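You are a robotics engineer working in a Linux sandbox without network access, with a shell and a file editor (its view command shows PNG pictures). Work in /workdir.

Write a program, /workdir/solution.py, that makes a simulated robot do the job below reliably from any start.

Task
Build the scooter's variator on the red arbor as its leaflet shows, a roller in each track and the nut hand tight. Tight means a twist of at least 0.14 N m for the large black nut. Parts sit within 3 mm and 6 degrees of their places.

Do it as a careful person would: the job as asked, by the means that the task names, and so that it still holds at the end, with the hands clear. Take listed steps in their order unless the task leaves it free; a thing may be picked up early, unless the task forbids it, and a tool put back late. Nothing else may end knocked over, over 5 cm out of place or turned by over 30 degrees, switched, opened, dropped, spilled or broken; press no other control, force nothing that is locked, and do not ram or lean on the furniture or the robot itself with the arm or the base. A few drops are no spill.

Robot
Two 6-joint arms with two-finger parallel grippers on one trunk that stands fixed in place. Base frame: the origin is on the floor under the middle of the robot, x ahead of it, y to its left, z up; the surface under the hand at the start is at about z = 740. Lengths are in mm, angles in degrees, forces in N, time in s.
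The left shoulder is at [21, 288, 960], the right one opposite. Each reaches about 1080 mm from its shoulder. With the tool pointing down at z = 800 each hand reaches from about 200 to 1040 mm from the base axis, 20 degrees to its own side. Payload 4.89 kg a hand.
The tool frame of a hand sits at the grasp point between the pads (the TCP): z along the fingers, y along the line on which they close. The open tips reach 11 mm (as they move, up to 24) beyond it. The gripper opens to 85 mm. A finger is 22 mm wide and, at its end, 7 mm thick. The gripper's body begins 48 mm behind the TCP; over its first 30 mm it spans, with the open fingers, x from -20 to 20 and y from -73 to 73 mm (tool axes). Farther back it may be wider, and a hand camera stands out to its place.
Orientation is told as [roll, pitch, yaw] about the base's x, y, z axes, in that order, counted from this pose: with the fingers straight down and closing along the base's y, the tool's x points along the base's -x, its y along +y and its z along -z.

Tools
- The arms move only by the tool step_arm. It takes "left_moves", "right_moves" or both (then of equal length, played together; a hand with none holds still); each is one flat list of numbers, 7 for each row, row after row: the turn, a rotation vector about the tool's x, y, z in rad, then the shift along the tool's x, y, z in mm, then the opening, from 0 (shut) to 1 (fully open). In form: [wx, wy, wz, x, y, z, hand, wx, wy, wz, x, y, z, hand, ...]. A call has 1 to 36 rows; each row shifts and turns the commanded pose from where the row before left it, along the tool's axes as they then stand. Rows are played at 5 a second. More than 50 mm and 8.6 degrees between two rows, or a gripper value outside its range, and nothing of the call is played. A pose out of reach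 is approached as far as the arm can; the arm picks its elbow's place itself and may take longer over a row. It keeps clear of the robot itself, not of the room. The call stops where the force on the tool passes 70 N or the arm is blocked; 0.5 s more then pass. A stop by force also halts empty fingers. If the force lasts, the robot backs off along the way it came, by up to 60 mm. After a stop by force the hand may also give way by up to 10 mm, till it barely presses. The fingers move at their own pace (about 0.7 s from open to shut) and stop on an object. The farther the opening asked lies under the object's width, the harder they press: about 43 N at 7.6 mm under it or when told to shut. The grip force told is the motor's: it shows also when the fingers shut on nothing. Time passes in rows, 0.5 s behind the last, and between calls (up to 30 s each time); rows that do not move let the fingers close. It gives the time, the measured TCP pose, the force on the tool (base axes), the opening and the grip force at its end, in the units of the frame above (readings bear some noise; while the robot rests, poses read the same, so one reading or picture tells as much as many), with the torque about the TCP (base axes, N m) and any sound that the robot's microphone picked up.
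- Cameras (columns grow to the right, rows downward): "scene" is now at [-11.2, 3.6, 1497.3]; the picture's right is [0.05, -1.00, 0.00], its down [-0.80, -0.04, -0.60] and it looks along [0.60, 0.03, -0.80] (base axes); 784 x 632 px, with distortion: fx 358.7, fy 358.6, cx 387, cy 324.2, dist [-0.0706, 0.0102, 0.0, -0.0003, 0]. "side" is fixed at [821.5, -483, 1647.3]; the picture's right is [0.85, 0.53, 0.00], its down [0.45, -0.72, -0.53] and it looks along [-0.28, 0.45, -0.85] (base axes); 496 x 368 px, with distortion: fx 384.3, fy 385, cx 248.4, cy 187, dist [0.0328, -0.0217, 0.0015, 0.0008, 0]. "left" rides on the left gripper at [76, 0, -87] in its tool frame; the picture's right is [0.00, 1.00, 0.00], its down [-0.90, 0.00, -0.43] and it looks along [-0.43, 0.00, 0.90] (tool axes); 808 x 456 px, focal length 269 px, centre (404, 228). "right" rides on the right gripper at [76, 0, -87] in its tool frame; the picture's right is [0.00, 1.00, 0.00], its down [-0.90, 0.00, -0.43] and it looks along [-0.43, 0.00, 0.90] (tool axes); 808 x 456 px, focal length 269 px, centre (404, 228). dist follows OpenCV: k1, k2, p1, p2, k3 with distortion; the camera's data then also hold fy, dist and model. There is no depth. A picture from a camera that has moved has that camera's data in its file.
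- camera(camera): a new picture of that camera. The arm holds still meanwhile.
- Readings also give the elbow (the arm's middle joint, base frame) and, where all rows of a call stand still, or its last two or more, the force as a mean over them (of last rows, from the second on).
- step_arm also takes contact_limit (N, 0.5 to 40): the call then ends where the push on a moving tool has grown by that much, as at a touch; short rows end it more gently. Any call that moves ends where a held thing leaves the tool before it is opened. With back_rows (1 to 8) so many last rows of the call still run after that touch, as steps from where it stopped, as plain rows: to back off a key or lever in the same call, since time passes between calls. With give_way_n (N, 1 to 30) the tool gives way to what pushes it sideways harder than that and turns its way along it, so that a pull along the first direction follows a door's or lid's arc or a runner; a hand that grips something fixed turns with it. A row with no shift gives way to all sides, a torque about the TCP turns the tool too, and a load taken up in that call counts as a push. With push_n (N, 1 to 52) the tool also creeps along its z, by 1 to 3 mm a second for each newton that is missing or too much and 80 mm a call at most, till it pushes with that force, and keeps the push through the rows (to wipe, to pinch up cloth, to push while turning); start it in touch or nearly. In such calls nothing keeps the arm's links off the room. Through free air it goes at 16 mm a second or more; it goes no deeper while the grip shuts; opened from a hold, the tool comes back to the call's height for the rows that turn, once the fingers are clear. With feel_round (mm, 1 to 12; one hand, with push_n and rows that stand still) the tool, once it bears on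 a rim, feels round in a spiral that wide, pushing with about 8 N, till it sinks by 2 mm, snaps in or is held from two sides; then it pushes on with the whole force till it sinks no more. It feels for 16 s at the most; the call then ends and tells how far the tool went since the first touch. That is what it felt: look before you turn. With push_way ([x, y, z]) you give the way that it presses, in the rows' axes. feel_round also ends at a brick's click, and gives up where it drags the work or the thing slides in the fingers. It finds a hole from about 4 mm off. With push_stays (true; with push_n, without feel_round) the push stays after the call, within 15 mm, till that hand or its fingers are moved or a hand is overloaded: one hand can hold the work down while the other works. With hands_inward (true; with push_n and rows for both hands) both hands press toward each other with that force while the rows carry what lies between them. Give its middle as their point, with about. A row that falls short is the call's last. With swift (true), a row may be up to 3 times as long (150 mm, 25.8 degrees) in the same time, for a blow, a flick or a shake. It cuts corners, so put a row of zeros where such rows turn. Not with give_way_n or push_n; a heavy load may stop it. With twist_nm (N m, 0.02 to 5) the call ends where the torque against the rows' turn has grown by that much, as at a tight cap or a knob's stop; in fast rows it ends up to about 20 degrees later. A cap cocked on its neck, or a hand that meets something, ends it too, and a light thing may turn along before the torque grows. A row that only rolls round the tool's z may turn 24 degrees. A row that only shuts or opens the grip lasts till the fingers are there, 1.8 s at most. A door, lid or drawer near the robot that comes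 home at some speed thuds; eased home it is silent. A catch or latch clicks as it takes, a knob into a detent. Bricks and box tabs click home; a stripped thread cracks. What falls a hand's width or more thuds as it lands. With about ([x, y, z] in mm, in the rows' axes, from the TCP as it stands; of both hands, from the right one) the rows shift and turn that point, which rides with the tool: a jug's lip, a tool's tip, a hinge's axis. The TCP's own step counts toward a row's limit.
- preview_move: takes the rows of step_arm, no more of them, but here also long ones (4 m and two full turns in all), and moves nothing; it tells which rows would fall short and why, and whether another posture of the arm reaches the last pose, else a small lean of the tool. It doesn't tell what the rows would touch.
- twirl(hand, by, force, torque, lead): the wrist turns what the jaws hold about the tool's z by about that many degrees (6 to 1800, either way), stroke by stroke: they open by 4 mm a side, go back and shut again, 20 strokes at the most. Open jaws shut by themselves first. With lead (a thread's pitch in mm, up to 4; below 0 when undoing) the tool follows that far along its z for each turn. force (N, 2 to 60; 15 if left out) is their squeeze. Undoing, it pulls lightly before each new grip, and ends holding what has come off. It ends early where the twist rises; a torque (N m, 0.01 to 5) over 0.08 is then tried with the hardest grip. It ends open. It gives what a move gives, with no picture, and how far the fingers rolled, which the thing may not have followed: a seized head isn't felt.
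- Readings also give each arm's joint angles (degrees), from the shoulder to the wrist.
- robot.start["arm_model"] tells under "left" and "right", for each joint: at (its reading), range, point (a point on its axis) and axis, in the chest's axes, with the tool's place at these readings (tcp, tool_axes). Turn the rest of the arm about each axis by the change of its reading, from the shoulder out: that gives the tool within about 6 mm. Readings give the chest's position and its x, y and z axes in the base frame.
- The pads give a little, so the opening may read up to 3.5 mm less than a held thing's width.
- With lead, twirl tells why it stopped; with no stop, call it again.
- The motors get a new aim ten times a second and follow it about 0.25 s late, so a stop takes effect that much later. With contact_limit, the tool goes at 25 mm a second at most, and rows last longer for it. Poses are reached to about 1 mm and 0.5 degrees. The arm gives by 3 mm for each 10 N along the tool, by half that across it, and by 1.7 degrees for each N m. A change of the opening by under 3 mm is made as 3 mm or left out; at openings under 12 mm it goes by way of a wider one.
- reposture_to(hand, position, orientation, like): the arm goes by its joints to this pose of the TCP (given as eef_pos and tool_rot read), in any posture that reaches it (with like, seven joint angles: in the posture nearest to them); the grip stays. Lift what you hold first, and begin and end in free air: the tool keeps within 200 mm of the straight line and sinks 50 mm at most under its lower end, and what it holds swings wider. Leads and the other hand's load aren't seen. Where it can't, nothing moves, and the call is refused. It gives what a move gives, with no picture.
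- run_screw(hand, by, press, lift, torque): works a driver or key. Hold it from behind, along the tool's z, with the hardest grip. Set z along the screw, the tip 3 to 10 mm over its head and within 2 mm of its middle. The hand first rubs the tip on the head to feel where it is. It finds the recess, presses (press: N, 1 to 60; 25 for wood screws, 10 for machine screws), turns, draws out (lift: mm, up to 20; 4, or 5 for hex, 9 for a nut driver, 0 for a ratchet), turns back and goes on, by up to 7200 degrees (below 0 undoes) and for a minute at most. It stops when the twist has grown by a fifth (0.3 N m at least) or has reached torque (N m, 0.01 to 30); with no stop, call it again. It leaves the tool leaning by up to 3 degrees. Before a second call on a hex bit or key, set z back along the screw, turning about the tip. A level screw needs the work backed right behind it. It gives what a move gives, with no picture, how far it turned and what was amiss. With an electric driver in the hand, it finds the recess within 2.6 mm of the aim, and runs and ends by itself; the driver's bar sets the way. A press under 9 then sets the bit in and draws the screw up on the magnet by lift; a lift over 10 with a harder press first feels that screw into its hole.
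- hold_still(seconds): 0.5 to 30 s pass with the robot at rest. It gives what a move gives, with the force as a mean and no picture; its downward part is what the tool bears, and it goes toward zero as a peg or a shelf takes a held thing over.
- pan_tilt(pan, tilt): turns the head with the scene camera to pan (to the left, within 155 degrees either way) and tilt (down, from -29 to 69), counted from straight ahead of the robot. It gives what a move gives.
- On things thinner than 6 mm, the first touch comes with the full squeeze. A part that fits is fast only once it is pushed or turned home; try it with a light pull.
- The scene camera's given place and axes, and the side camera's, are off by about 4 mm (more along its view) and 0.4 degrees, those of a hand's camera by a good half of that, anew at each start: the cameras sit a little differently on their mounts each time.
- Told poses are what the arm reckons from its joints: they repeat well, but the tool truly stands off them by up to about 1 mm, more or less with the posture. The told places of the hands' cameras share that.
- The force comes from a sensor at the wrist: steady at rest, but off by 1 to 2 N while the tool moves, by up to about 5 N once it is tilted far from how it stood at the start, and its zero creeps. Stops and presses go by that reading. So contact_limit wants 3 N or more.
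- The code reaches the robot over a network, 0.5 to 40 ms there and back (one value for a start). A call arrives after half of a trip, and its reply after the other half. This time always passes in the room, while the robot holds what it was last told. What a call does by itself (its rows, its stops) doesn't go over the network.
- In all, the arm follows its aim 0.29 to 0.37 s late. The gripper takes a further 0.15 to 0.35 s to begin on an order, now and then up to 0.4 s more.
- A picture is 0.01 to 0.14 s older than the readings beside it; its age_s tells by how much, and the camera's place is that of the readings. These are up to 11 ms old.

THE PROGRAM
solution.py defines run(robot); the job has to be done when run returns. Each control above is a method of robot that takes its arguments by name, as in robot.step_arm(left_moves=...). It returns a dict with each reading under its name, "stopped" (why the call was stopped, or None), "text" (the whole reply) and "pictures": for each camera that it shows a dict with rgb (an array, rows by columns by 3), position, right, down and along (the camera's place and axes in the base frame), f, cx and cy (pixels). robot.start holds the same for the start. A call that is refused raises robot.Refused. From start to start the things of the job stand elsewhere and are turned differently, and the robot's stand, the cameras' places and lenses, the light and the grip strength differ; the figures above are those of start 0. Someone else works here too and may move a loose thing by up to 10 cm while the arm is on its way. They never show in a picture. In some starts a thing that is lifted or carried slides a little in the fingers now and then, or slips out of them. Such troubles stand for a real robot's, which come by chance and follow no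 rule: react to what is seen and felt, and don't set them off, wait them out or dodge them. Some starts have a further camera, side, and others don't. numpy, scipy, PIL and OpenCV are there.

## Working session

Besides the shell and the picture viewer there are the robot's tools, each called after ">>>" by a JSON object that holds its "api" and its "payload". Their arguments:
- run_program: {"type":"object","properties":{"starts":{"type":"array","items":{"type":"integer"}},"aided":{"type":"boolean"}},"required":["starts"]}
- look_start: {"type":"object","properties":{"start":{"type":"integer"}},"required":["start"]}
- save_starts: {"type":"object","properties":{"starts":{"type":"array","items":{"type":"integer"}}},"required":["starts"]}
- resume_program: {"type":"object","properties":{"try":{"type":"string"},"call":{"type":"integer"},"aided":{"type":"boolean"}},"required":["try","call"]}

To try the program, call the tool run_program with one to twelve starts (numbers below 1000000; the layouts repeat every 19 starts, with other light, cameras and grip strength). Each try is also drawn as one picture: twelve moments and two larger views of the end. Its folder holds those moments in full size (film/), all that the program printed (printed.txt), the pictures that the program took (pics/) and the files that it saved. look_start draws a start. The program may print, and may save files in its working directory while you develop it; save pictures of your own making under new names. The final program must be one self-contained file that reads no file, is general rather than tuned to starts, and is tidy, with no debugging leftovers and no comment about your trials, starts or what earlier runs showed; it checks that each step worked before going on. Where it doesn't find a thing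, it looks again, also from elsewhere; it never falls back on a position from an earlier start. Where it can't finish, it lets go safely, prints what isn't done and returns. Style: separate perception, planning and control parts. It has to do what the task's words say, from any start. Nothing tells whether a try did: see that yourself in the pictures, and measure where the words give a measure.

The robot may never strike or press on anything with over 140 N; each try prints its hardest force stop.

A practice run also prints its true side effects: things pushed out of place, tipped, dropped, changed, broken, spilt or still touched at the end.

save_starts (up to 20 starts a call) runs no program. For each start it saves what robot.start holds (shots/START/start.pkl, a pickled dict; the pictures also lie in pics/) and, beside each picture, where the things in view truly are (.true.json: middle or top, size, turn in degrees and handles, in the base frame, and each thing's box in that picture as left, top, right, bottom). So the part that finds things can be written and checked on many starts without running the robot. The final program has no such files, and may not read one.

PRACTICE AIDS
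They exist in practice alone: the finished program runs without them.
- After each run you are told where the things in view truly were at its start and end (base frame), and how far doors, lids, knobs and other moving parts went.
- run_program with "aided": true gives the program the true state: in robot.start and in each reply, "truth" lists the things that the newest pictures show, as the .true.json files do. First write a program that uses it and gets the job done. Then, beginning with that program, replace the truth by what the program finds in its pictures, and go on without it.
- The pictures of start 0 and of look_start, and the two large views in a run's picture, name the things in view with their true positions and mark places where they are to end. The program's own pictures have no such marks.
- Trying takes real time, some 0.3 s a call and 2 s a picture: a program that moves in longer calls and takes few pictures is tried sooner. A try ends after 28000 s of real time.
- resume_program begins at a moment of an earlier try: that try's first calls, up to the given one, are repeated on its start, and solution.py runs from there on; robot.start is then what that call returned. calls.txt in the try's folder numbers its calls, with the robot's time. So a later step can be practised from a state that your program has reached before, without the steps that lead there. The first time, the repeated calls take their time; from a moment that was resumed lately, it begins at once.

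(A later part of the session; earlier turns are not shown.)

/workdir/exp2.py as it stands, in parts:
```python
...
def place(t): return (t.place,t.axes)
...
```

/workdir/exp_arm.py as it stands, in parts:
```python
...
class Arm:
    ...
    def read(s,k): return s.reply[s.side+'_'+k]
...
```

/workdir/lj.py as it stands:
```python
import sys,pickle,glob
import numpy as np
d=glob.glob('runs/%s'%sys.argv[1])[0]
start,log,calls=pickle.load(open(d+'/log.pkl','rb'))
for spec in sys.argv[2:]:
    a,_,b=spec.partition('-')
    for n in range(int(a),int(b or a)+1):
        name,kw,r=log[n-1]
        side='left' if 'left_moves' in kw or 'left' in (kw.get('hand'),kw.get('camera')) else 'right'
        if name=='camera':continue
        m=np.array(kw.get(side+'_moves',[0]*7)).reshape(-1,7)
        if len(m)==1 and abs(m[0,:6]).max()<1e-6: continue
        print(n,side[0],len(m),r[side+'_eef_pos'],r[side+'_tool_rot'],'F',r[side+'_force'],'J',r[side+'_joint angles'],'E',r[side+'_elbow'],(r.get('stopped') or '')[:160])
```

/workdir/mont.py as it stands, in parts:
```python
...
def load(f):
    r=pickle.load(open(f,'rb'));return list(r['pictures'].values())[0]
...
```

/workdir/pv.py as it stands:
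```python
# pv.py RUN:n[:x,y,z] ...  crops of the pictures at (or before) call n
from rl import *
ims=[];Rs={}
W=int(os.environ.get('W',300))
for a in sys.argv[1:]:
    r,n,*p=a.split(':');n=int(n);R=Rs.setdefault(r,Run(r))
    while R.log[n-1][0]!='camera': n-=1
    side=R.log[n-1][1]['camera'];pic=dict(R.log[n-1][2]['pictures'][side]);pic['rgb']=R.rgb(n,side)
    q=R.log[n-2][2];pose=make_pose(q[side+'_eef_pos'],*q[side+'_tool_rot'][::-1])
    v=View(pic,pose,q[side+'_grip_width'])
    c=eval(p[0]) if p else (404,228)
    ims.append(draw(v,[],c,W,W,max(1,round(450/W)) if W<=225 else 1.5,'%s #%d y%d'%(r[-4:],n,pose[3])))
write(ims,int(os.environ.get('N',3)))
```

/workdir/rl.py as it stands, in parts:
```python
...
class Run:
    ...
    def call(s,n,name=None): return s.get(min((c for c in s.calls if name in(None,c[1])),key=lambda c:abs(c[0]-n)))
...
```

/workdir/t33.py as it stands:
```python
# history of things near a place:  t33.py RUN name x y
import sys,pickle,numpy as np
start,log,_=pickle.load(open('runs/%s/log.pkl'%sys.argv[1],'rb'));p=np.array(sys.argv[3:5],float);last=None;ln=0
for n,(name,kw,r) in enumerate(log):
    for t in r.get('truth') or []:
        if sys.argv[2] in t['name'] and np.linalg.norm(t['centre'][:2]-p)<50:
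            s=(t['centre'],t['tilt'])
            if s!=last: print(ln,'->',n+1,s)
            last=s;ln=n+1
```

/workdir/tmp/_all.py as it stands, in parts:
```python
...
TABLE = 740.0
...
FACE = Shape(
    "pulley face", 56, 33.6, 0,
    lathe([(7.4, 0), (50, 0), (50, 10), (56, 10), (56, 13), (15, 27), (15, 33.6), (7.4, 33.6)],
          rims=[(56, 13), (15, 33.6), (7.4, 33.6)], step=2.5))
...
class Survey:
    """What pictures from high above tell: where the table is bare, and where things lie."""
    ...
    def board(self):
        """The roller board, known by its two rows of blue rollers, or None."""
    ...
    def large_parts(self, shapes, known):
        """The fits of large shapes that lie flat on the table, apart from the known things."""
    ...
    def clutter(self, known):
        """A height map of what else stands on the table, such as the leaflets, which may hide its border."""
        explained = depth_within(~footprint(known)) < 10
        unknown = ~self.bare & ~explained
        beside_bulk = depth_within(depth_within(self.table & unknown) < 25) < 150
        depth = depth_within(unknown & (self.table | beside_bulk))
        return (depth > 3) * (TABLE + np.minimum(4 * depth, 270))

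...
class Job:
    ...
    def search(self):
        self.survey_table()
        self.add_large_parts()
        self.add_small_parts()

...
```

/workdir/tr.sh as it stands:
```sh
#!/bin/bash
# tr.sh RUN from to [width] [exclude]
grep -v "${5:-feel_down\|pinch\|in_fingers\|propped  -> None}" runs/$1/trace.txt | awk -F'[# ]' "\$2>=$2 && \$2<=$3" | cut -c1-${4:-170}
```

```bash
cd /workdir; grep SETBACK runs/027_start10[0234789]/trace.txt | cut -c15- | sed 's/.trace.txt//; s/SETBACK//'; ./tr.sh 027_start105 0 9999 150 | sed -n '2,50p'
```

```text
100:#191  a part has slipped out of the fingers
100:#570  a part has slipped out of the fingers
102:#595  the fingers did not get hold of the slide piece
102:#601  the slide piece is not where it was
102:#828  a part has slipped out of the fingers
103:#375  a part has slipped out of the fingers
103:#462  a part has slipped out of the fingers
103:#618  a part has slid in the fingers
103:#726  a part has slipped out of the fingers
104:#212  the fingers did not get hold of the pulley face
108:#490  the roller is not where it was
108:#557  a part has slipped out of the fingers
108:#943  a part has slipped out of the fingers
109:#175  a part has slipped out of the fingers
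#59   find_fixtures  -> None [<arbor [617.0, 21.7, 810.6] y3.3 l0.0 s0.71> <arbor [616.8, 22.5, 811.2] y3.4 l0.0 s0.68> <board [676.5, -210.1, 752.9] 
#59 do_step [face]
#65   examine [[754.2, -130.4]] -> <shim [753.3, -130.9, 758.9] y-1.3 l0.0 s0.66 ~pper shim[0.3, -0.9, -1.1] y-87 t0> 
#73   examine [[760.4, -233.7]] -> <washer [759.2, -232.4, 760.2] y-3.7 l0.0 s0.73 ~ld washer[0.2, 0.6, 0.2] y-87 t0> 
#79   examine [[576.0, -148.0]] -> <roller [576.2, -145.3, 759.1] y2.7 l0.0 s0.72 ~er weight[0.2, 0.7, 0.1] y3 t90> 
#86   examine [[628.0, -144.0]] -> <roller [626.2, -141.8, 758.6] y3.2 l0.0 s0.72 ~er weight[0.2, 1.2, -0.4] y3 t90> 
#93   examine [[580.0, -216.0]] -> <roller [580.2, -215.0, 759.1] y3.1 l0.0 s0.68 ~er weight[0.2, 1.0, 0.1] y3 t90> 
#100   examine [[584.0, -284.0]] -> <roller [584.7, -284.8, 759.0] y3.1 l0.0 s0.68 ~er weight[0.7, 0.2, 0.0] y3 t90> 
#107   examine [[636.0, -282.0]] -> <roller [634.5, -281.9, 759.1] y2.6 l0.0 s0.69 ~er weight[0.5, 0.1, 0.1] y3 t90> 
#114   examine [[632.0, -214.0]] -> <roller [630.4, -211.8, 758.8] y3.7 l0.0 s0.67 ~er weight[0.4, 1.2, -0.2] y3 t90> 
#122   examine [[838.0, -212.0]] -> <piece [836.8, -210.6, 748.4] y177.5 l0.0 s0.59 ~ide piece[-0.2, 0.4, -0.6] y177 t0> 
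#130   examine [[908.0, -206.0]] -> <sleeve [902.3, -202.8, 754.8] y0.0 l0.0 s0.61 ~ve sleeve[0.3, 1.2, -0.2] y61 t0> 
#136   examine [[728.0, -282.0]] -> <piece [726.9, -280.9, 758.9] y169.0 l0.0 s0.52 ~ide piece[0.9, 1.1, -0.1] y169 t0> 
#143   examine [[412.0, -24.0]] -> <piece [411.4, -24.9, 748.4] y-134.6 l0.0 s0.62 ~ide piece[0.4, 0.1, -0.6] y-133 t0> 
#150   examine [[474.0, -224.0]] -> <nut [475.5, -223.8, 745.9] y42.8 l0.1 s0.67> 
#157   examine [[737.9, 57.7, 755.3]] -> <face [737.0, 57.9, 756.5] y-6.0 l0.2 s0.73 ~lley face[-0.0, 0.9, -0.5] y114 t0> 
#157 pick [{r [737.1, 57.9, 791.2, 22.8, 0.2] w30/44 c0.4 f0}]
#174   STOP stopped in row 16 (right hand): the held thing left the tool; the commanded pose is now the measured one
#175 SETBACK a part has slipped out of the fingers
#185   caught_on_post  -> None 
#192   read_stack  -> [] []
#208   read_stack  -> [] []
#208   stray_on_stack  -> None 
#208 survey_table []
#248   fallen_part [face] -> <face [584.9, 51.4, 785.5] y-168.8 l42.6 s0.19> 
#255   examine [[782.3, -58.9, 757.6]] -> <face [781.9, -59.6, 761.7] y-0.1 l6.6 s0.76 ~lley face[-0.1, -0.6, -1.3] y-24 t7> 
#255 pick [{l [781.7, -55.6, 796.2, -26.1, -3.3] w30/44 c0.4 f0}]
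#273   STOP stopped in row 18 (left hand): the held thing left the tool; the commanded pose is now the measured one
#274 SETBACK a part has slipped out of the fingers
#284   caught_on_post  -> None 
#291   read_stack  -> [] []
#307   read_stack  -> [] []
#307   stray_on_stack  -> None 
#307 survey_table []
#347   fallen_part [face] -> <face [621.0, -59.7, 787.9] y11.8 l42.4 s0.21> 
#354   examine [[768.2, 28.1, 757.4]] -> <face [768.4, 28.3, 756.9] y0.5 l0.1 s0.78 ~lley face[0.4, 0.3, -0.1] y155 t0> 
#354 pick [{r [768.4, 28.3, 791.6, 27.9, -0.1] w30/44 c0.2 f0}]
#368   STOP stopped in row 16 (right hand): the held thing left the tool; the commanded pose is now the measured one
#369 SETBACK a part has slipped out of the fingers
#379   caught_on_post  -> None 
#386   read_stack  -> [] []
#402   read_stack  -> [] []
#402   stray_on_stack  -> None 
#402 survey_table []
#442   fallen_part [face] -> <face [697.7, -74.5, 768.4] y0.0 l1.7 s0.49> 
#448   examine [[697.7, -74.5, 768.4]] -> None 
#448 SETBACK the pulley face is not where it was
#448 survey_table []
#488   fallen_part [face] -> <face [697.9, -74.4, 767.7] y0.0 l2.0 s0.46> 
```

```bash
cd /workdir; cat > way.py <<'E'
# way.py RUN n : the commanded way of a call, relative to the arbor
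import sys,pickle,re,numpy as np
from scipy.spatial.transform import Rotation as Ro
for a in sys.argv[1:]:
    r,n=a.split(':');n=int(n)
    start,log,_=pickle.load(open('runs/%s/log.pkl'%r,'rb'));arb=np.array(eval(re.search(r'<arbor \[(.*?)\]',open('runs/%s/trace.txt'%r).read()).group(1)))
    name,kw,q=log[n-1];s='left' if 'left_moves' in kw else 'right';b=next(l[2] for l in log[n-2::-1] if l[0]!='camera')
    p=np.array(b[s+'_eef_pos']);A=Ro.from_euler('ZYX',b[s+'_tool_rot'][::-1],degrees=True).as_matrix()@np.diag([-1.,1,-1]);o=['%d/%d'%(np.hypot(*(p-arb)[:2]),p[2])]
    for m in np.reshape(kw[s+'_moves'],(-1,7)):
        p=p+A@m[3:6];A=A@Ro.from_rotvec(m[:3]).as_matrix();o.append('%d/%d'%(np.hypot(*(p-arb)[:2]),p[2]))
    e=np.array(q[s+'_eef_pos']);print(a,' '.join(o),'| end %d/%d'%(np.hypot(*(e-arb)[:2]),e[2]),'w',b[s+'_grip_width'],'g',b[s+'_grip_force'],'F',b[s+'_force'],'dt %.1f'%(q['clock']-b['clock']),(q['stopped'] or '')[:18])
E
python3 way.py 027_start105:174 027_start105:273 027_start105:368 027_start100:190 027_start109:174 023_start11:189 024_start15:260; ./tr.sh 027_start105 488 9999 150 | head -12
```

```text
027_start105:174 124/810 124/825 125/841 125/856 125/872 125/887 125/903 114/912 103/920 92/929 76/932 59/932 43/932 26/933 15/940 0/940 0/940 | end 1/940 w 29.2 g 27.5 F [0.9, 0.0, -2.0] dt 3.5 stopped in row 16 
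027_start105:273 180/814 180/829 180/844 180/858 167/869 154/879 141/890 128/900 115/910 102/921 88/931 75/933 62/933 49/933 36/933 23/933 10/938 2/938 2/938 | end 2/939 w 29.6 g 27.4 F [-0.4, 0.0, -2.5] dt 4.0 stopped in row 18 
027_start105:368 151/810 151/825 151/839 151/854 150/869 150/883 139/893 127/902 115/911 104/921 92/930 75/934 57/934 40/934 22/937 5/942 0/942 0/942 | end 4/942 w 28.4 g 23.6 F [0.0, 0.1, -2.0] dt 3.6 stopped in row 16 
027_start100:190 42/803 42/819 42/836 42/852 42/868 42/884 42/900 42/916 39/916 42/916 50/915 56/910 62/903 68/897 75/891 82/884 89/878 96/871 103/865 111/859 118/852 126/846 141/839 156/839 156/825 156/810 156/795 | end 156/813 w 24.1 g 18.8 F [0.9, -0.8, -0.6] dt 5.7 stopped in row 25 
027_start109:174 163/792 163/802 163/812 | end 163/812 w 28.9 g 28.4 F [0.2, 0.7, 2.4] dt 1.3 stopped in row 2 (
023_start11:189 182/810 183/831 183/852 183/873 164/888 145/904 126/919 107/934 82/935 57/935 31/941 6/942 0/942 0/942 | end 159/893 w 28.8 g 24.3 F [-0.5, 0.0, -2.3] dt 1.4 stopped in row 5 (
024_start15:260 184/811 184/840 184/868 165/884 146/899 127/914 108/930 82/936 57/936 31/942 6/943 0/943 0/943 | end 174/877 w 28.7 g 35.2 F [-0.9, 0.1, -2.5] dt 1.0 stopped in row 3 (
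#488   fallen_part [face] -> <face [697.9, -74.4, 767.7] y0.0 l2.0 s0.46> 
#488 survey_table []
#527   fallen_part [face] -> <face [697.8, -74.7, 767.7] y-120.0 l1.4 s0.49> 
#529   STOP stopped in row 28 (right hand): the force on the tool passed its limit at 70 N (the readings are from after th
#530   STOP stopped in row 4 (right hand): the force on the tool passed its limit at 114 N (the readings are from after th
#530 SETBACK the right arm did not get there
#531   STOP stopped in row 7 (right hand): the force on the tool passed its limit at 98 N (the readings are from after the
#532 SETBACK the right arm did not get there
#533   STOP stopped in row 7 (right hand): the force on the tool passed its limit at 107 N (the readings are from after th
#534 SETBACK the right arm did not get there
#535   STOP stopped in row 7 (right hand): the arm was blocked (hand on something outside); the commanded pose is now the 
#536 SETBACK the right arm did not get there
```

```bash
cd /workdir; python3 t33.py 027_start105 face 698 -74; python3 lj.py 027_start105 527-533 | cut -c1-150;  python3 way.py 027_start105:529 | cut -c1-400; python3 pv.py 027_start105:448:698,-74,768 027_start105:445:698,-74,768; python3 - <<'E'
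import cv2
a=cv2.imread('/workdir/tmp/a.png');import glob
f=sorted(glob.glob('/workdir/runs/027_start105/film/*'));print(f[-4:])
E
```

```text
528 l 10 [430.2, 520.0, 1100.2] [0.1, 0.1, 0.0] F [-0.3, -0.6, -1.5] J [-35.5, -18.1, 0.0, 111.3, 93.2, 90.1, -35.5] E [-43.0, 337.9, 1364.1] 
529 r 32 [646.9, -719.4, 880.4] [-0.1, -0.9, -41.6] F [-2.1, 2.2, 0.9] J [-38.7, 29.5, 0.0, 92.7, 123.1, 90.1, 2.9] E [228.1, -546.0, 1330.0] stopped 
530 r 5 [639.4, -713.7, 884.6] [0.2, 4.2, -38.2] F [5.3, -3.6, -2.8] J [-38.8, 30.1, 0.0, 89.6, 115.4, 89.9, -0.6] E [230.1, -548.3, 1327.9] stopped i
531 r 11 [646.9, -715.0, 881.8] [-0.2, -0.9, -41.0] F [0.4, 0.4, -0.7] J [-38.4, 29.2, 0.0, 92.9, 123.1, 90.2, 2.6] E [227.1, -543.9, 1331.0] stopped 
532 r 3 [639.0, -713.6, 885.5] [0.3, 4.4, -46.2] F [3.4, -0.2, 0.1] J [-39.1, 30.0, 0.0, 89.6, 115.2, 89.2, 7.1] E [228.9, -549.0, 1328.0] 
533 r 11 [643.1, -722.0, 880.3] [1.2, -0.6, -43.3] F [0.4, -0.3, -1.6] J [-39.6, 29.2, 0.0, 93.2, 123.1, 88.9, 3.7] E [225.1, -546.9, 1331.0] stopped 
027_start105:529 572/1100 572/1100 579/1100 584/1091 590/1081 595/1072 601/1063 607/1053 613/1044 619/1034 625/1025 631/1016 638/1006 645/997 651/988 658/978 666/969 673/960 680/950 688/941 695/932 703/922 711/913 719/904 727/894 735/885 743/879 752/870 760/860 760/847 760/833 760/820 760/806 | end 741/880 w 85.2 g 0.0 F [0.9, 0.5, -0.2] dt 6.1 stopped in row 28 
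['/workdir/runs/027_start105/film/08_463s.png', '/workdir/runs/027_start105/film/09_582s.png', '/workdir/runs/027_start105/film/10_817s.png', '/workdir/runs/027_start105/film/11_894s.png']
```

View /workdir/tmp/a.png

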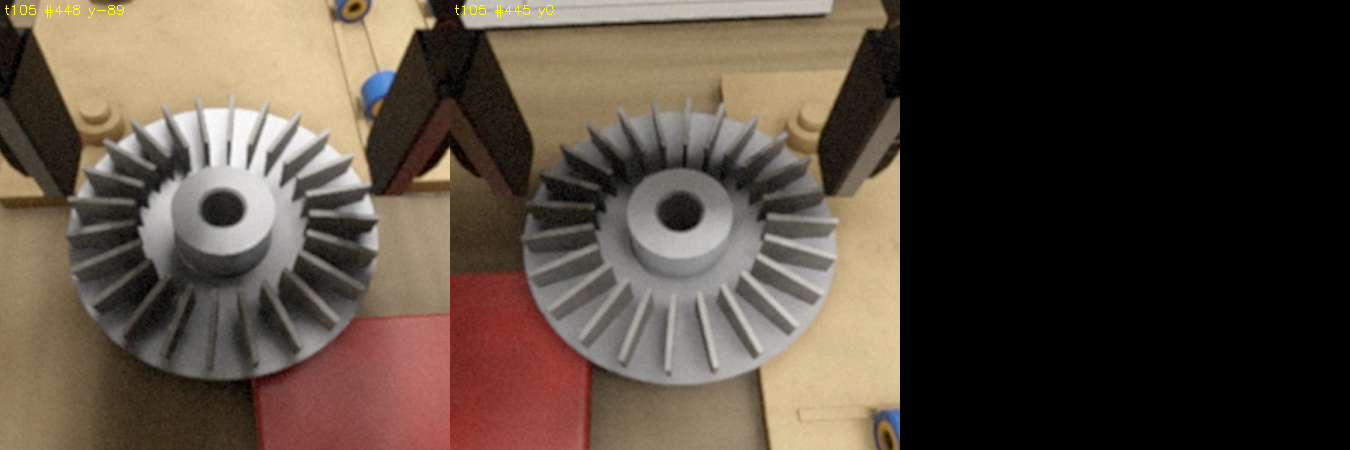

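```bash
cd /workdir; cat > t32.py <<'E'
from rl import *
R=Run('027_start105');_,a,_,_=R.call(527,'Survey');sv=Survey(a[0]);st=R.call(402,'read_stack')[1][0]
known=[*st.things,sv.board()];fits=sv.large_parts([FACE],known)
print([(t.place.round().tolist(),round(t.support,2),round(t.evidence)) for t in fits])
cl=sv.clutter(known);t=sv.tint
im=np.clip(np.dstack([t[...,2]+t[...,1]+t[...,0],t[...,2],t[...,2]+t[...,1]])*70+150,0,255).astype(np.uint8)
im2=np.dstack([sv.bare*120,sv.table*80,np.clip(cl-TABLE,0,255)]).astype(np.uint8)
f=cv2.imread(R.dir+'/film/11_894s.png');f=cv2.resize(f,(int(f.shape[1]*480/f.shape[0]),480))
o=np.hstack([im[::-1,::-1],im2[::-1,::-1],f]);cv2.imwrite('tmp/a.png',cv2.resize(o,None,fx=.7,fy=.7))
E
python3 t32.py
```

```text
[([922.0, -573.0, 757.0], 0.19, -97), ([666.0, -738.0, 757.0], 0.29, -11), ([649.0, -567.0, 757.0], 0.27, -29), ([470.0, 366.0, 756.0], 0.51, 136), ([700.0, -73.0, 757.0], 0.32, -6), ([764.0, -536.0, 757.0], 0.3, -23), ([396.0, 96.0, 756.0], 0.17, -120), ([727.0, -405.0, 757.0], 0.19, -104), ([624.0, -408.0, 757.0], 0.21, -97)]
```

View /workdir/tmp/a.png

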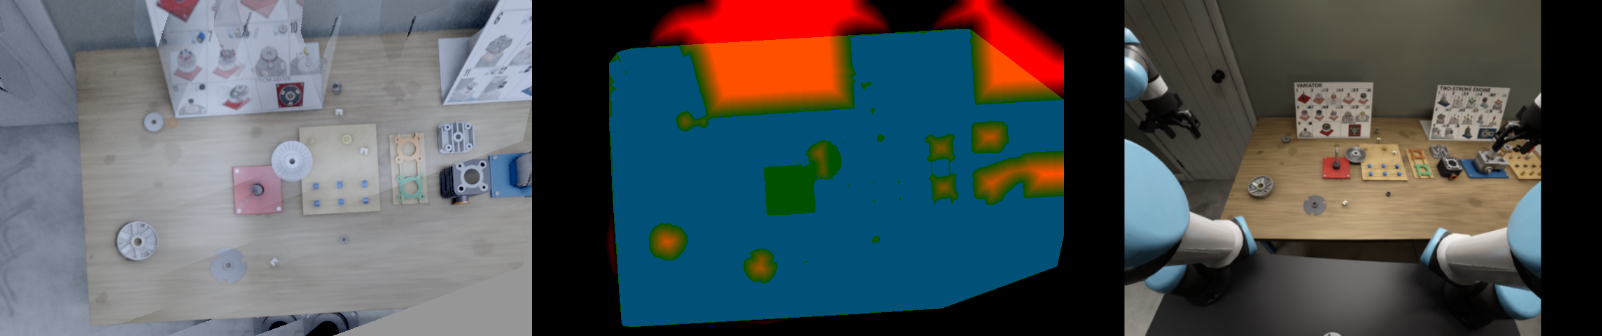

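```bash
cd /workdir; n=$(grep "do_step \[piece" runs/027_start106/trace.txt | cut -d' ' -f1 | tr -d '#'); ./tr.sh 027_start106 $n 9999 160 "pinch\|propped  -> None\|read_stack" | sed -n '8,34p' | sed 's/~ide piece//'; ./tr.sh 027_start102 575 600 160 zzz
```

```text
#665   examine [[807.3, 26.2, 747.3]] -> <piece [808.8, 26.6, 747.1] y-8.9 l98.0 s0.44 [0.8, -0.4, 0.1] y-10 t90> 
#665 pick [{l [808.8, 26.6, 768.2, -8.9, 0.0] w19/33 c12.0 f0}]
#671   feel_down [768.2] -> 0.4 [808.1, 26.9, 768.6, -8.5, 0.1, -0.2] F[-1.7, 0.3, 0.3] w32.9
#674   in_fingers  -> <piece [809.8, 26.4, 747.2] y-8.5 l98.0 s0.43 [1.8, -0.6, 0.2] y83 t90> w19.2 in tool [-1.8, -0.1, 21.4]
#675 put_down [0]
#677   feel_down [766.6] -> 2.1 [805.8, 26.8, 768.7, 1.9, 0.1, -0.1] F[-1.8, 0.5, 2.8] w19.2
#686   examine [[807.6, 26.7, 747.3]] -> <piece [806.1, 27.5, 747.5] y2.8 l97.9 s0.53 [1.1, 0.5, 0.5] y2 t90> 
#686 pick [{l [806.1, 27.5, 768.6, 2.8, 0.0] w19/33 c12.0 f0}]
#693   feel_down [768.6] -> 0.4 [806.3, 26.8, 769.0, 3.0, -0.2, 0.0] F[-2.0, 0.1, 0.5] w32.9
#696   in_fingers  -> <piece [805.2, 26.5, 747.5] y3.0 l97.9 s0.50 [0.2, -0.5, 0.5] y3 t90> w18.9 in tool [1.2, -0.2, 21.4]
#697 put_down [0]
#699   feel_down [766.5] -> 2.4 [807.3, 31.4, 768.9, -6.6, -0.1, 0.0] F[-1.6, 0.0, 1.4] w18.9
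#708   examine [[806.1, 31.3, 747.5]] -> <piece [807.0, 30.5, 747.3] y-6.8 l97.9 s0.54 [1.0, -0.5, 0.3] y-7 t90> 
#708 pick [{l [807.0, 30.5, 768.4, -6.8, 0.0] w19/33 c12.0 f0}]
#714   feel_down [768.4] -> -0.1 [807.2, 30.5, 768.3, -6.6, -0.1, -0.1] F[-1.9, 0.2, 0.4] w33.2
#717   in_fingers  -> <piece [805.9, 30.5, 747.3] y-6.6 l97.9 s0.47 [-0.1, -0.5, 0.3] y-9 t90> w18.9 in tool [1.3, -0.1, 21.1]
#718 put_down [0]
#720   feel_down [766.3] -> 2.2 [807.1, 31.4, 768.5, -6.6, -0.1, 0.0] F[-1.5, 0.5, 0.5] w18.9
#729   examine [[805.8, 31.4, 747.4]] -> <piece [806.8, 31.6, 747.5] y-6.3 l98.0 s0.54 [0.8, -0.4, 0.5] y-7 t90> 
#729 pick [{l [806.8, 31.6, 768.6, -6.3, 0.0] w19/33 c12.0 f0}]
#735   feel_down [768.6] -> 0.2 [807.5, 31.5, 768.8, -6.1, 0.0, -0.2] F[-1.5, 0.5, 0.3] w32.5
#738   in_fingers  -> <piece [805.7, 31.0, 747.5] y-6.1 l98.0 s0.47 [-0.3, 0.0, 0.5] y-32 t90> w18.9 in tool [1.7, -0.6, 21.4]
#739 put_down [0]
#741   feel_down [766.5] -> 2.4 [808.1, 32.3, 768.9, -6.1, 0.1, -0.2] F[-1.8, 0.5, 0.6] w18.9
#750   examine [[806.3, 31.8, 747.5]] -> <piece [807.7, 31.8, 747.3] y-6.2 l97.9 s0.53 [0.7, -0.2, 0.3] y-6 t90> 
#750 pick [{l [807.7, 31.8, 768.4, -6.2, 0.0] w19/33 c12.0 f0}]
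#756   feel_down [768.4] -> -0.4 [808.0, 32.0, 768.0, -6.0, -0.1, -0.3] F[-2.1, 0.4, 0.2] w32.9
#579   read_stack  -> [] [<piece [556.4, 3.6, 845.1] y177.5 l1.2 s0.67 ~ide piece[0.4, -0.4, -0.9] y177 t0> <plate [598.6, 2.2, 846.7] y176.7 l0.7 s0.63 ~amp pl
#585   examine [[569.4, 150.0, 747.9]] -> <piece [569.9, 149.8, 747.9] y-58.4 l0.0 s0.67 ~ide piece[-0.1, -0.2, -1.1] y-60 t0> 
#585 pick [{l [569.9, 149.8, 772.8, -58.4, 0.0] w19/33 c0.1 f0}]
#592   feel_down [772.8] -> 0.2 [569.4, 149.7, 773.0, -58.0, 0.2, -0.2] F[0.4, 0.8, 0.8] w33.2
#593   pinch [19.0] -> False (19.0, 8.0, 0.0) w10.8 g0.0 F[0.4, 0.8, 1.0]
#595 SETBACK the fingers did not get hold of the slide piece
```

```bash
cd /workdir; cat runs/02[3-7]*/trace.txt | grep find_fixtures | python3 -c "
import sys,re
d={};n=0
for l in sys.stdin:
    n+=1
    for k,s in re.findall(r'<(\w+) \[.*?s(\d\.\d\d)',l): d.setdefault(k,[]).append(float(s))
print(n,{k:(len(v),sorted(v)[:3]) for k,v in d.items()})"
```

```text
42 {'arbor': (84, [0.62, 0.63, 0.68]), 'board': (42, [0.3, 0.32, 0.42]), 'face': (42, [0.56, 0.63, 0.65]), 'cup': (42, [0.52, 0.53, 0.53]), 'plate': (42, [0.56, 0.57, 0.58]), 'gear': (42, [0.32, 0.36, 0.36])}
```

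```bash
cd /workdir && ls && wc -l src/* && cat mk.sh && cat src/a_head.py src/b_views.py
```

```text
ba.py
dev.py
dev_tail.py
devlib.py
e1.py
ed.py
exp2.py
exp_arm.py
explore_head.py
lg.py
lj.py
mk.sh
mon.sh
mont.py
mv.py
pics
pv.py
rl.py
runs
shots
show.py
sl.py
sl2.py
solution.py
src
start0
t1.py
t10.py
t11.py
t12.py
t13.py
t14.py
t15.py
t16.py
t17.py
t18.py
t19.py
t2.py
t20.py
t21.py
t22.py
t23.py
t24.py
t25.py
t26.py
t27.py
t28.py
t29.py
t3.py
t30.py
t31.py
t32.py
t33.py
t4.py
t5.py
t6.py
t7.py
t8.py
t9.py
tmp
tr.sh
vain.py
way.py
x_drop.py
x_ring.py
   104 src/a_head.py
   211 src/b_views.py
   469 src/c_shapes.py
   308 src/d_survey.py
   389 src/e_plan.py
   152 src/f_hand.py
   480 src/g_job.py
  2113 total
#!/bin/bash
# usage: mk.sh "abc" file...  -> solution.py
m=$1; shift
cat $(ls src/[$m]_*.py) "$@" > solution.py
"""Builds the scooter's variator on the red arbor, in the order of its leaflet.

The file has four parts: geometry, perception, planning and control.
Lengths are in mm, angles in degrees and forces in N.  A pose of a hand is the
vector [x, y, z, yaw, pitch, roll]; its yaw is not wrapped, since the wrist
cannot turn all the way round.
"""
from dataclasses import dataclass, field, replace
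from functools import cached_property, lru_cache
from itertools import product

import cv2
import numpy as np
from scipy import ndimage
from scipy.spatial.transform import Rotation

# =============================================================================
# Geometry
# =============================================================================

UP = np.array([0.0, 0.0, 1.0])
TOOL_DOWN = np.diag([-1.0, 1.0, -1.0])
SIDES = ("left", "right")
TABLE = 740.0

CELL, MAP_CORNER, MAP_SIZE = 2.0, np.array([200.0, -760.0]), (480, 760)
MAP = MAP_CORNER + CELL * np.stack(np.indices(MAP_SIZE), axis=-1)


def turn(axes, *angles):
    """Rotation matrix for turns about the named axes (capitals: moving axes)."""
    return Rotation.from_euler(axes, angles if len(angles) > 1 else angles[0], degrees=True).as_matrix()


def unit(v):
    return v / np.maximum(np.linalg.norm(v, axis=-1, keepdims=True), 1e-9)


def heading(angle):
    a = np.radians(angle)
    return np.stack([np.cos(a), np.sin(a), np.zeros_like(a)], axis=-1)


def bearing(v):
    return np.degrees(np.arctan2(v[..., 1], v[..., 0]))


def slant(v):
    """The angle of a unit vector against the upright."""
    return float(np.degrees(np.arccos(np.clip(v[2], -1, 1))))


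def wrap(angle, period=360.0):
    return (angle + period / 2) % period - period / 2


def apart(a, b):
    """Distance of two places, seen from above."""
    return float(np.hypot(a[0] - b[0], a[1] - b[1]))


def cells(points):
    """The map's rows and columns under these points."""
    index = np.clip(np.round((points[..., :2] - MAP_CORNER) / CELL).astype(int), 0, np.array(MAP_SIZE) - 1)
    return index[..., 0], index[..., 1]


def depth_within(region):
    """For each cell of a region of the map, how far it lies from the region's border."""
    return CELL * cv2.distanceTransform(region.astype(np.uint8), cv2.DIST_L2, 5)


def widened(heights, by):
    size = 2 * int(round(by / CELL)) + 1
    return cv2.dilate(heights, cv2.getStructuringElement(cv2.MORPH_ELLIPSE if by < 12 else cv2.MORPH_RECT, (size, size)))


def make_pose(place, yaw=0.0, pitch=0.0, roll=0.0):
    return np.array([*place, yaw, pitch, roll], float)


def tool_axes(pose):
    return Rotation.from_euler("ZYX", pose[..., 3:], degrees=True).as_matrix() @ TOOL_DOWN


def shifted(pose, by):
    return make_pose(pose[:3] + by, *pose[3:])


def at_height(pose, z):
    return make_pose([pose[0], pose[1], z], *pose[3:])


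def rolled(pose, by):
    """A pose turned round the line of its fingers."""
    axes = turn("ZYX", *pose[3:]) @ turn("z", by)
    return make_pose(pose[:3], *(pose[3:] + wrap(Rotation.from_matrix(axes).as_euler("ZYX", degrees=True) - pose[3:])))


def tip_reach(width):
    """How far the finger tips reach beyond the TCP at an opening."""
    return float(np.interp(width, [0, 13, 21, 30, 38.5, 48, 59, 72, 85],
                           [23.6, 24.1, 24.1, 23.5, 22.5, 21.1, 18.9, 15.4, 10.8]))


def box_corners(xs, ys, zs):
    return np.array(list(product(xs, ys, zs)), float)


def gripper_boxes(width):
    """The gripper as boxes in the tool frame: pads, their holders, knuckles, body."""
    inner, tip = width / 2, tip_reach(width)
    outer = 48 + 0.3 * width
    boxes = []
    for s in (-1, 1):
        boxes.append(((-11, 11), (s * inner, s * (inner + 7.5)), (tip - 38, tip)))
        boxes.append(((-14, 14), (s * (inner + 1), s * (inner + 24)), (tip - 62, tip - 30)))
        boxes.append(((-20, 20), (s * min(inner + 1, 22), s * outer), (-80, tip - 50)))
    boxes.append(((-22, 22), (-38, 38), (-80, -58)))
    return boxes


# =============================================================================
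# Perception: pictures
# =============================================================================

class View:
    """A picture of a hand camera, with the pose and opening of that hand."""

    def __init__(self, picture, pose, width, mount=np.zeros(6), wood_hue=0.0):
        self.picture = picture["rgb"]
        self.focal = picture["f"]
        self.centre = np.array([picture["cx"], picture["cy"]]) - 0.5
        self.size = np.array(self.picture.shape[1::-1])
        self.pose, self.width, self.wood_hue = pose, width, wood_hue
        self.told_place = np.array(picture["position"], float)
        self.told_axes = Rotation.from_matrix(
            np.column_stack([picture[k] for k in ("right", "down", "along")])).as_matrix()
        self.remount(mount)
        self.hidden = self.shadow(pose[:3] + box_corners(*box) @ tool_axes(pose).T for box in gripper_boxes(width))

    @property
    def rgb(self):
        return self.picture.astype(np.float32)

    def remount(self, mount):
        """Corrects the told camera by a shift and a turn in its own axes."""
        self.place = self.told_place + self.told_axes @ mount[:3]
        self.axes = self.told_axes @ Rotation.from_rotvec(mount[3:], degrees=True).as_matrix()

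    def pixels(self, points):
        q = (points - self.place) @ self.axes
        return q[..., :2] / np.maximum(q[..., 2:], 5.0) * self.focal + self.centre

    def from_above(self, image, z):
        """An image of this view laid on the map, as if all it shows were at the height z."""
        lens = np.array([[self.focal, 0, self.centre[0]], [0, self.focal, self.centre[1]], [0, 0, 1]])
        level = np.column_stack([[0, CELL, 0], [CELL, 0, 0], np.array([*MAP_CORNER, z]) - self.place])
        return cv2.warpPerspective(image.astype(np.float32), lens @ self.axes.T @ level, MAP_SIZE[::-1],
                                   flags=cv2.INTER_LINEAR | cv2.WARP_INVERSE_MAP)

    def scale(self, point):
        """Pixels per mm at a point."""
        return self.focal / max((point - self.place) @ self.axes[:, 2], 5.0)

    def shadow(self, bodies):
        """The pixels that convex bodies cover, each given by some of its points."""
        mask = np.zeros(self.picture.shape[:2], np.uint8)
        for points in bodies:
            cv2.fillConvexPoly(mask, cv2.convexHull(self.pixels(points).round().astype(np.int32)), 1)
        return cv2.dilate(mask, np.ones((3, 3), np.uint8)).astype(bool)

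    def shows(self, pixels, points=None):
        """Which pixels lie in the picture and beside the gripper, or their points in front of it."""
        inside = np.all((pixels > 3) & (pixels < self.size - 4), axis=-1)
        spot = np.clip(pixels, 0, self.size - 1).round().astype(int)
        clear = ~self.hidden[spot[..., 1], spot[..., 0]]
        if points is not None:
            x, y, z = np.moveaxis((points - self.pose[:3]) @ tool_axes(self.pose), -1, 0)
            clear |= (np.abs(y) < self.width / 2 - 1) & (np.abs(x) < 15) & (np.abs(z) < tip_reach(self.width))
        return inside & clear

    def colours(self, pixels, image=None):
        image = self.rgb if image is None else image
        grid = pixels.astype(np.float32).reshape(len(pixels), -1, 2)
        values = cv2.remap(image, grid, None, cv2.INTER_LINEAR, borderMode=cv2.BORDER_REPLICATE)
        return values.reshape(*pixels.shape[:-1], *image.shape[2:])

    @cached_property
    def hues(self):
        """How much bluer than the table each pixel is."""
        return np.log((self.rgb[..., 2] + 8) / (self.rgb[..., 0] + 8)) - np.float32(self.wood_hue)

    @property
    @lru_cache(maxsize=6)
    def slopes(self):
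        """How clearly each pixel lies on an edge, for twelve directions of its normal."""
        tone = np.log(cv2.GaussianBlur(self.rgb, (0, 0), 0.7) + 25)
        gx, gy = (cv2.Sobel(tone, cv2.CV_32F, *d) / 8 for d in ((1, 0), (0, 1)))
        xx, xy, yy = ((a * b).mean(axis=2) for a, b in ((gx, gx), (gx, gy), (gy, gy)))
        power = xx + yy + 1e-9
        noise = max(6 * float(np.median(power[~self.hidden])), 0.02 ** 2)
        clear = power / (power + noise) * power / cv2.dilate(power, np.ones((3, 3), np.uint8))
        return np.stack([(255 * clear * ((c * c * xx + 2 * c * s * xy + s * s * yy) / power) ** 3).astype(np.uint8)
                         for c, s, _ in heading(np.arange(12) * 15.0).astype(np.float32)])

    @property
    @lru_cache(maxsize=6)
    def broad_slopes(self):
        """The slopes, widened for a coarse search."""
        cross = cv2.getStructuringElement(cv2.MORPH_CROSS, (3, 3))
        return np.stack([cv2.GaussianBlur(cv2.dilate(s, cross), (3, 3), 0.6) for s in self.slopes])

    def edges_met(self, outline, shifts):
        """For each shift of an outline, the sum of the broad slopes under its points."""
        points = ((outline[:, :3] - self.place) @ self.axes).astype(np.float32).T
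        x, y, z = points[:, None] + (shifts @ self.axes).astype(np.float32).T[..., None]
        zoom = np.float32(self.focal) / np.maximum(z, 5)
        columns, rows = (np.clip(v * zoom + np.float32(centre + 0.5), 0, int(size) - 1).astype(np.int32)
                         for v, centre, size in zip((x, y), self.centre, self.size))
        channels = slope_channels(in_picture(self, outline)[1]).astype(np.int32)
        return self.broad_slopes.take((channels * int(self.size[1]) + rows) * int(self.size[0]) + columns).sum(axis=1)


# =============================================================================
# Perception: fitting outlines to the edges in pictures
# =============================================================================

def line(a, b, step=1.5):
    """Points along a straight edge, each with its tangent."""
    a, b = np.array(a, float), np.array(b, float)
    count = max(1, int(np.linalg.norm(b - a) / step))
    points = a + (np.arange(count)[:, None] + 0.5) / count * (b - a)
    return np.hstack([points, np.tile(unit(b - a), (count, 1))])


def loop(corners, z, step=1.5):
    return np.vstack([line([*a, z], [*b, z], step) for a, b in zip(corners, np.roll(corners, -1, axis=0))])


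def circle(radius, z, step=1.5):
    angles = np.linspace(0, 360, max(16, int(6.3 * radius / step)), endpoint=False)
    return np.hstack([radius * heading(angles) + z * UP, heading(angles + 90)])


def carried(outline, axes, place=0.0):
    return np.hstack([outline[:, :3] @ axes.T + place, outline[:, 3:] @ axes.T])


def in_picture(view, outline):
    """The pixels of an outline, and its normals there."""
    pixels = view.pixels(outline[:, :3])
    along = unit(view.pixels(outline[:, :3] + 0.2 * outline[:, 3:]) - pixels)
    return pixels, along[:, ::-1] * [1, -1]


def slope_channels(normals):
    return np.round(np.degrees(np.arctan2(normals[:, 1], normals[:, 0])) / 15).astype(int) % 12


def edge_support(view, outline):
    """For each point of an outline, how clearly the picture has an edge there (0 to 1)."""
    pixels, normals = in_picture(view, outline)
    near = pixels[:, None] + np.array([-0.6, 0, 0.6])[:, None] * normals[:, None]
    spot = np.clip(near, 0, view.size - 1).round().astype(int)
    return view.slopes[slope_channels(normals)[:, None], spot[..., 1], spot[..., 0]].max(axis=1) / 255


def nearest_edges(view, outline, reach):
    """Looks across an outline for the picture's edges: their pixels, normals and weights."""
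    pixels, normals = in_picture(view, outline)
    steps = np.arange(-reach - 1.5, reach + 1.6, 0.5)
    across = pixels[:, None] + steps[:, None] * normals[:, None]
    along = (normals[:, ::-1] * [1, -1])[:, None]
    profile = view.colours(np.stack([across + k * along for k in (-1, 0, 1)], axis=1)).mean(axis=1)
    rise = ndimage.gaussian_filter1d(profile, 1.3, axis=1, order=1, mode="nearest")
    strength = np.linalg.norm(rise, axis=2) / (profile.mean(axis=(1, 2))[:, None] + 25)
    middle = strength[:, 1:-1]
    peaks = (middle >= strength[:, :-2]) & (middle > strength[:, 2:])
    merit = peaks * middle / (middle + 0.03) * np.exp(-0.5 * (steps[1:-1] / (0.7 * reach)) ** 2)
    best = merit.argmax(axis=1) + 1
    rows = np.arange(len(best))
    before, peak, after = (strength[rows, best + k] for k in (-1, 0, 1))
    fine = np.clip(0.5 * (before - after) / np.minimum(before - 2 * peak + after, -1e-9), -1, 1)
    weights = (merit.max(axis=1) > 0) * peak ** 2 / (peak ** 2 + 0.025 ** 2)
    return pixels + (steps[best] + 0.5 * fine)[:, None] * normals, normals, weights


def fit_outlines(tracks, start, spread, reaches=(4, 2.5, 1.5, 1.5)):
    """Finds the parameters at which outlines lie on the edges of their pictures.

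    tracks(p) lists (view, placed) for what is visible at the parameters p, where placed(q)
    gives that outline at parameters q.  spread tells how far each may stray from its start.
    """
    start, spread = np.array(start, float), np.array(spread, float)
    p = start.copy()
    for reach in reaches:
        found = [(view, placed, nearest_edges(view, placed(p), reach))
                 for view, placed in tracks(p) if len(placed(p))]
        if not found:
            break
        weights = np.concatenate([edges[2] for _, _, edges in found])

        def gaps(q):
            return np.concatenate([((view.pixels(placed(q)[:, :3]) - spots) * normals).sum(axis=1)
                                   for view, placed, (spots, normals, _) in found])

        for _ in range(4):
            gap = gaps(p)
            slope = np.column_stack([(gaps(p + 0.01 * e) - gap) / 0.01 for e in np.eye(len(p))])
            trust = weights / (1 + (gap / (0.25 * reach)) ** 2)
            p = p - np.linalg.solve(slope.T @ (trust[:, None] * slope) + np.diag(spread ** -2),
                                    slope.T @ (trust * gap) + (p - start) / spread ** 2)
    return p
```

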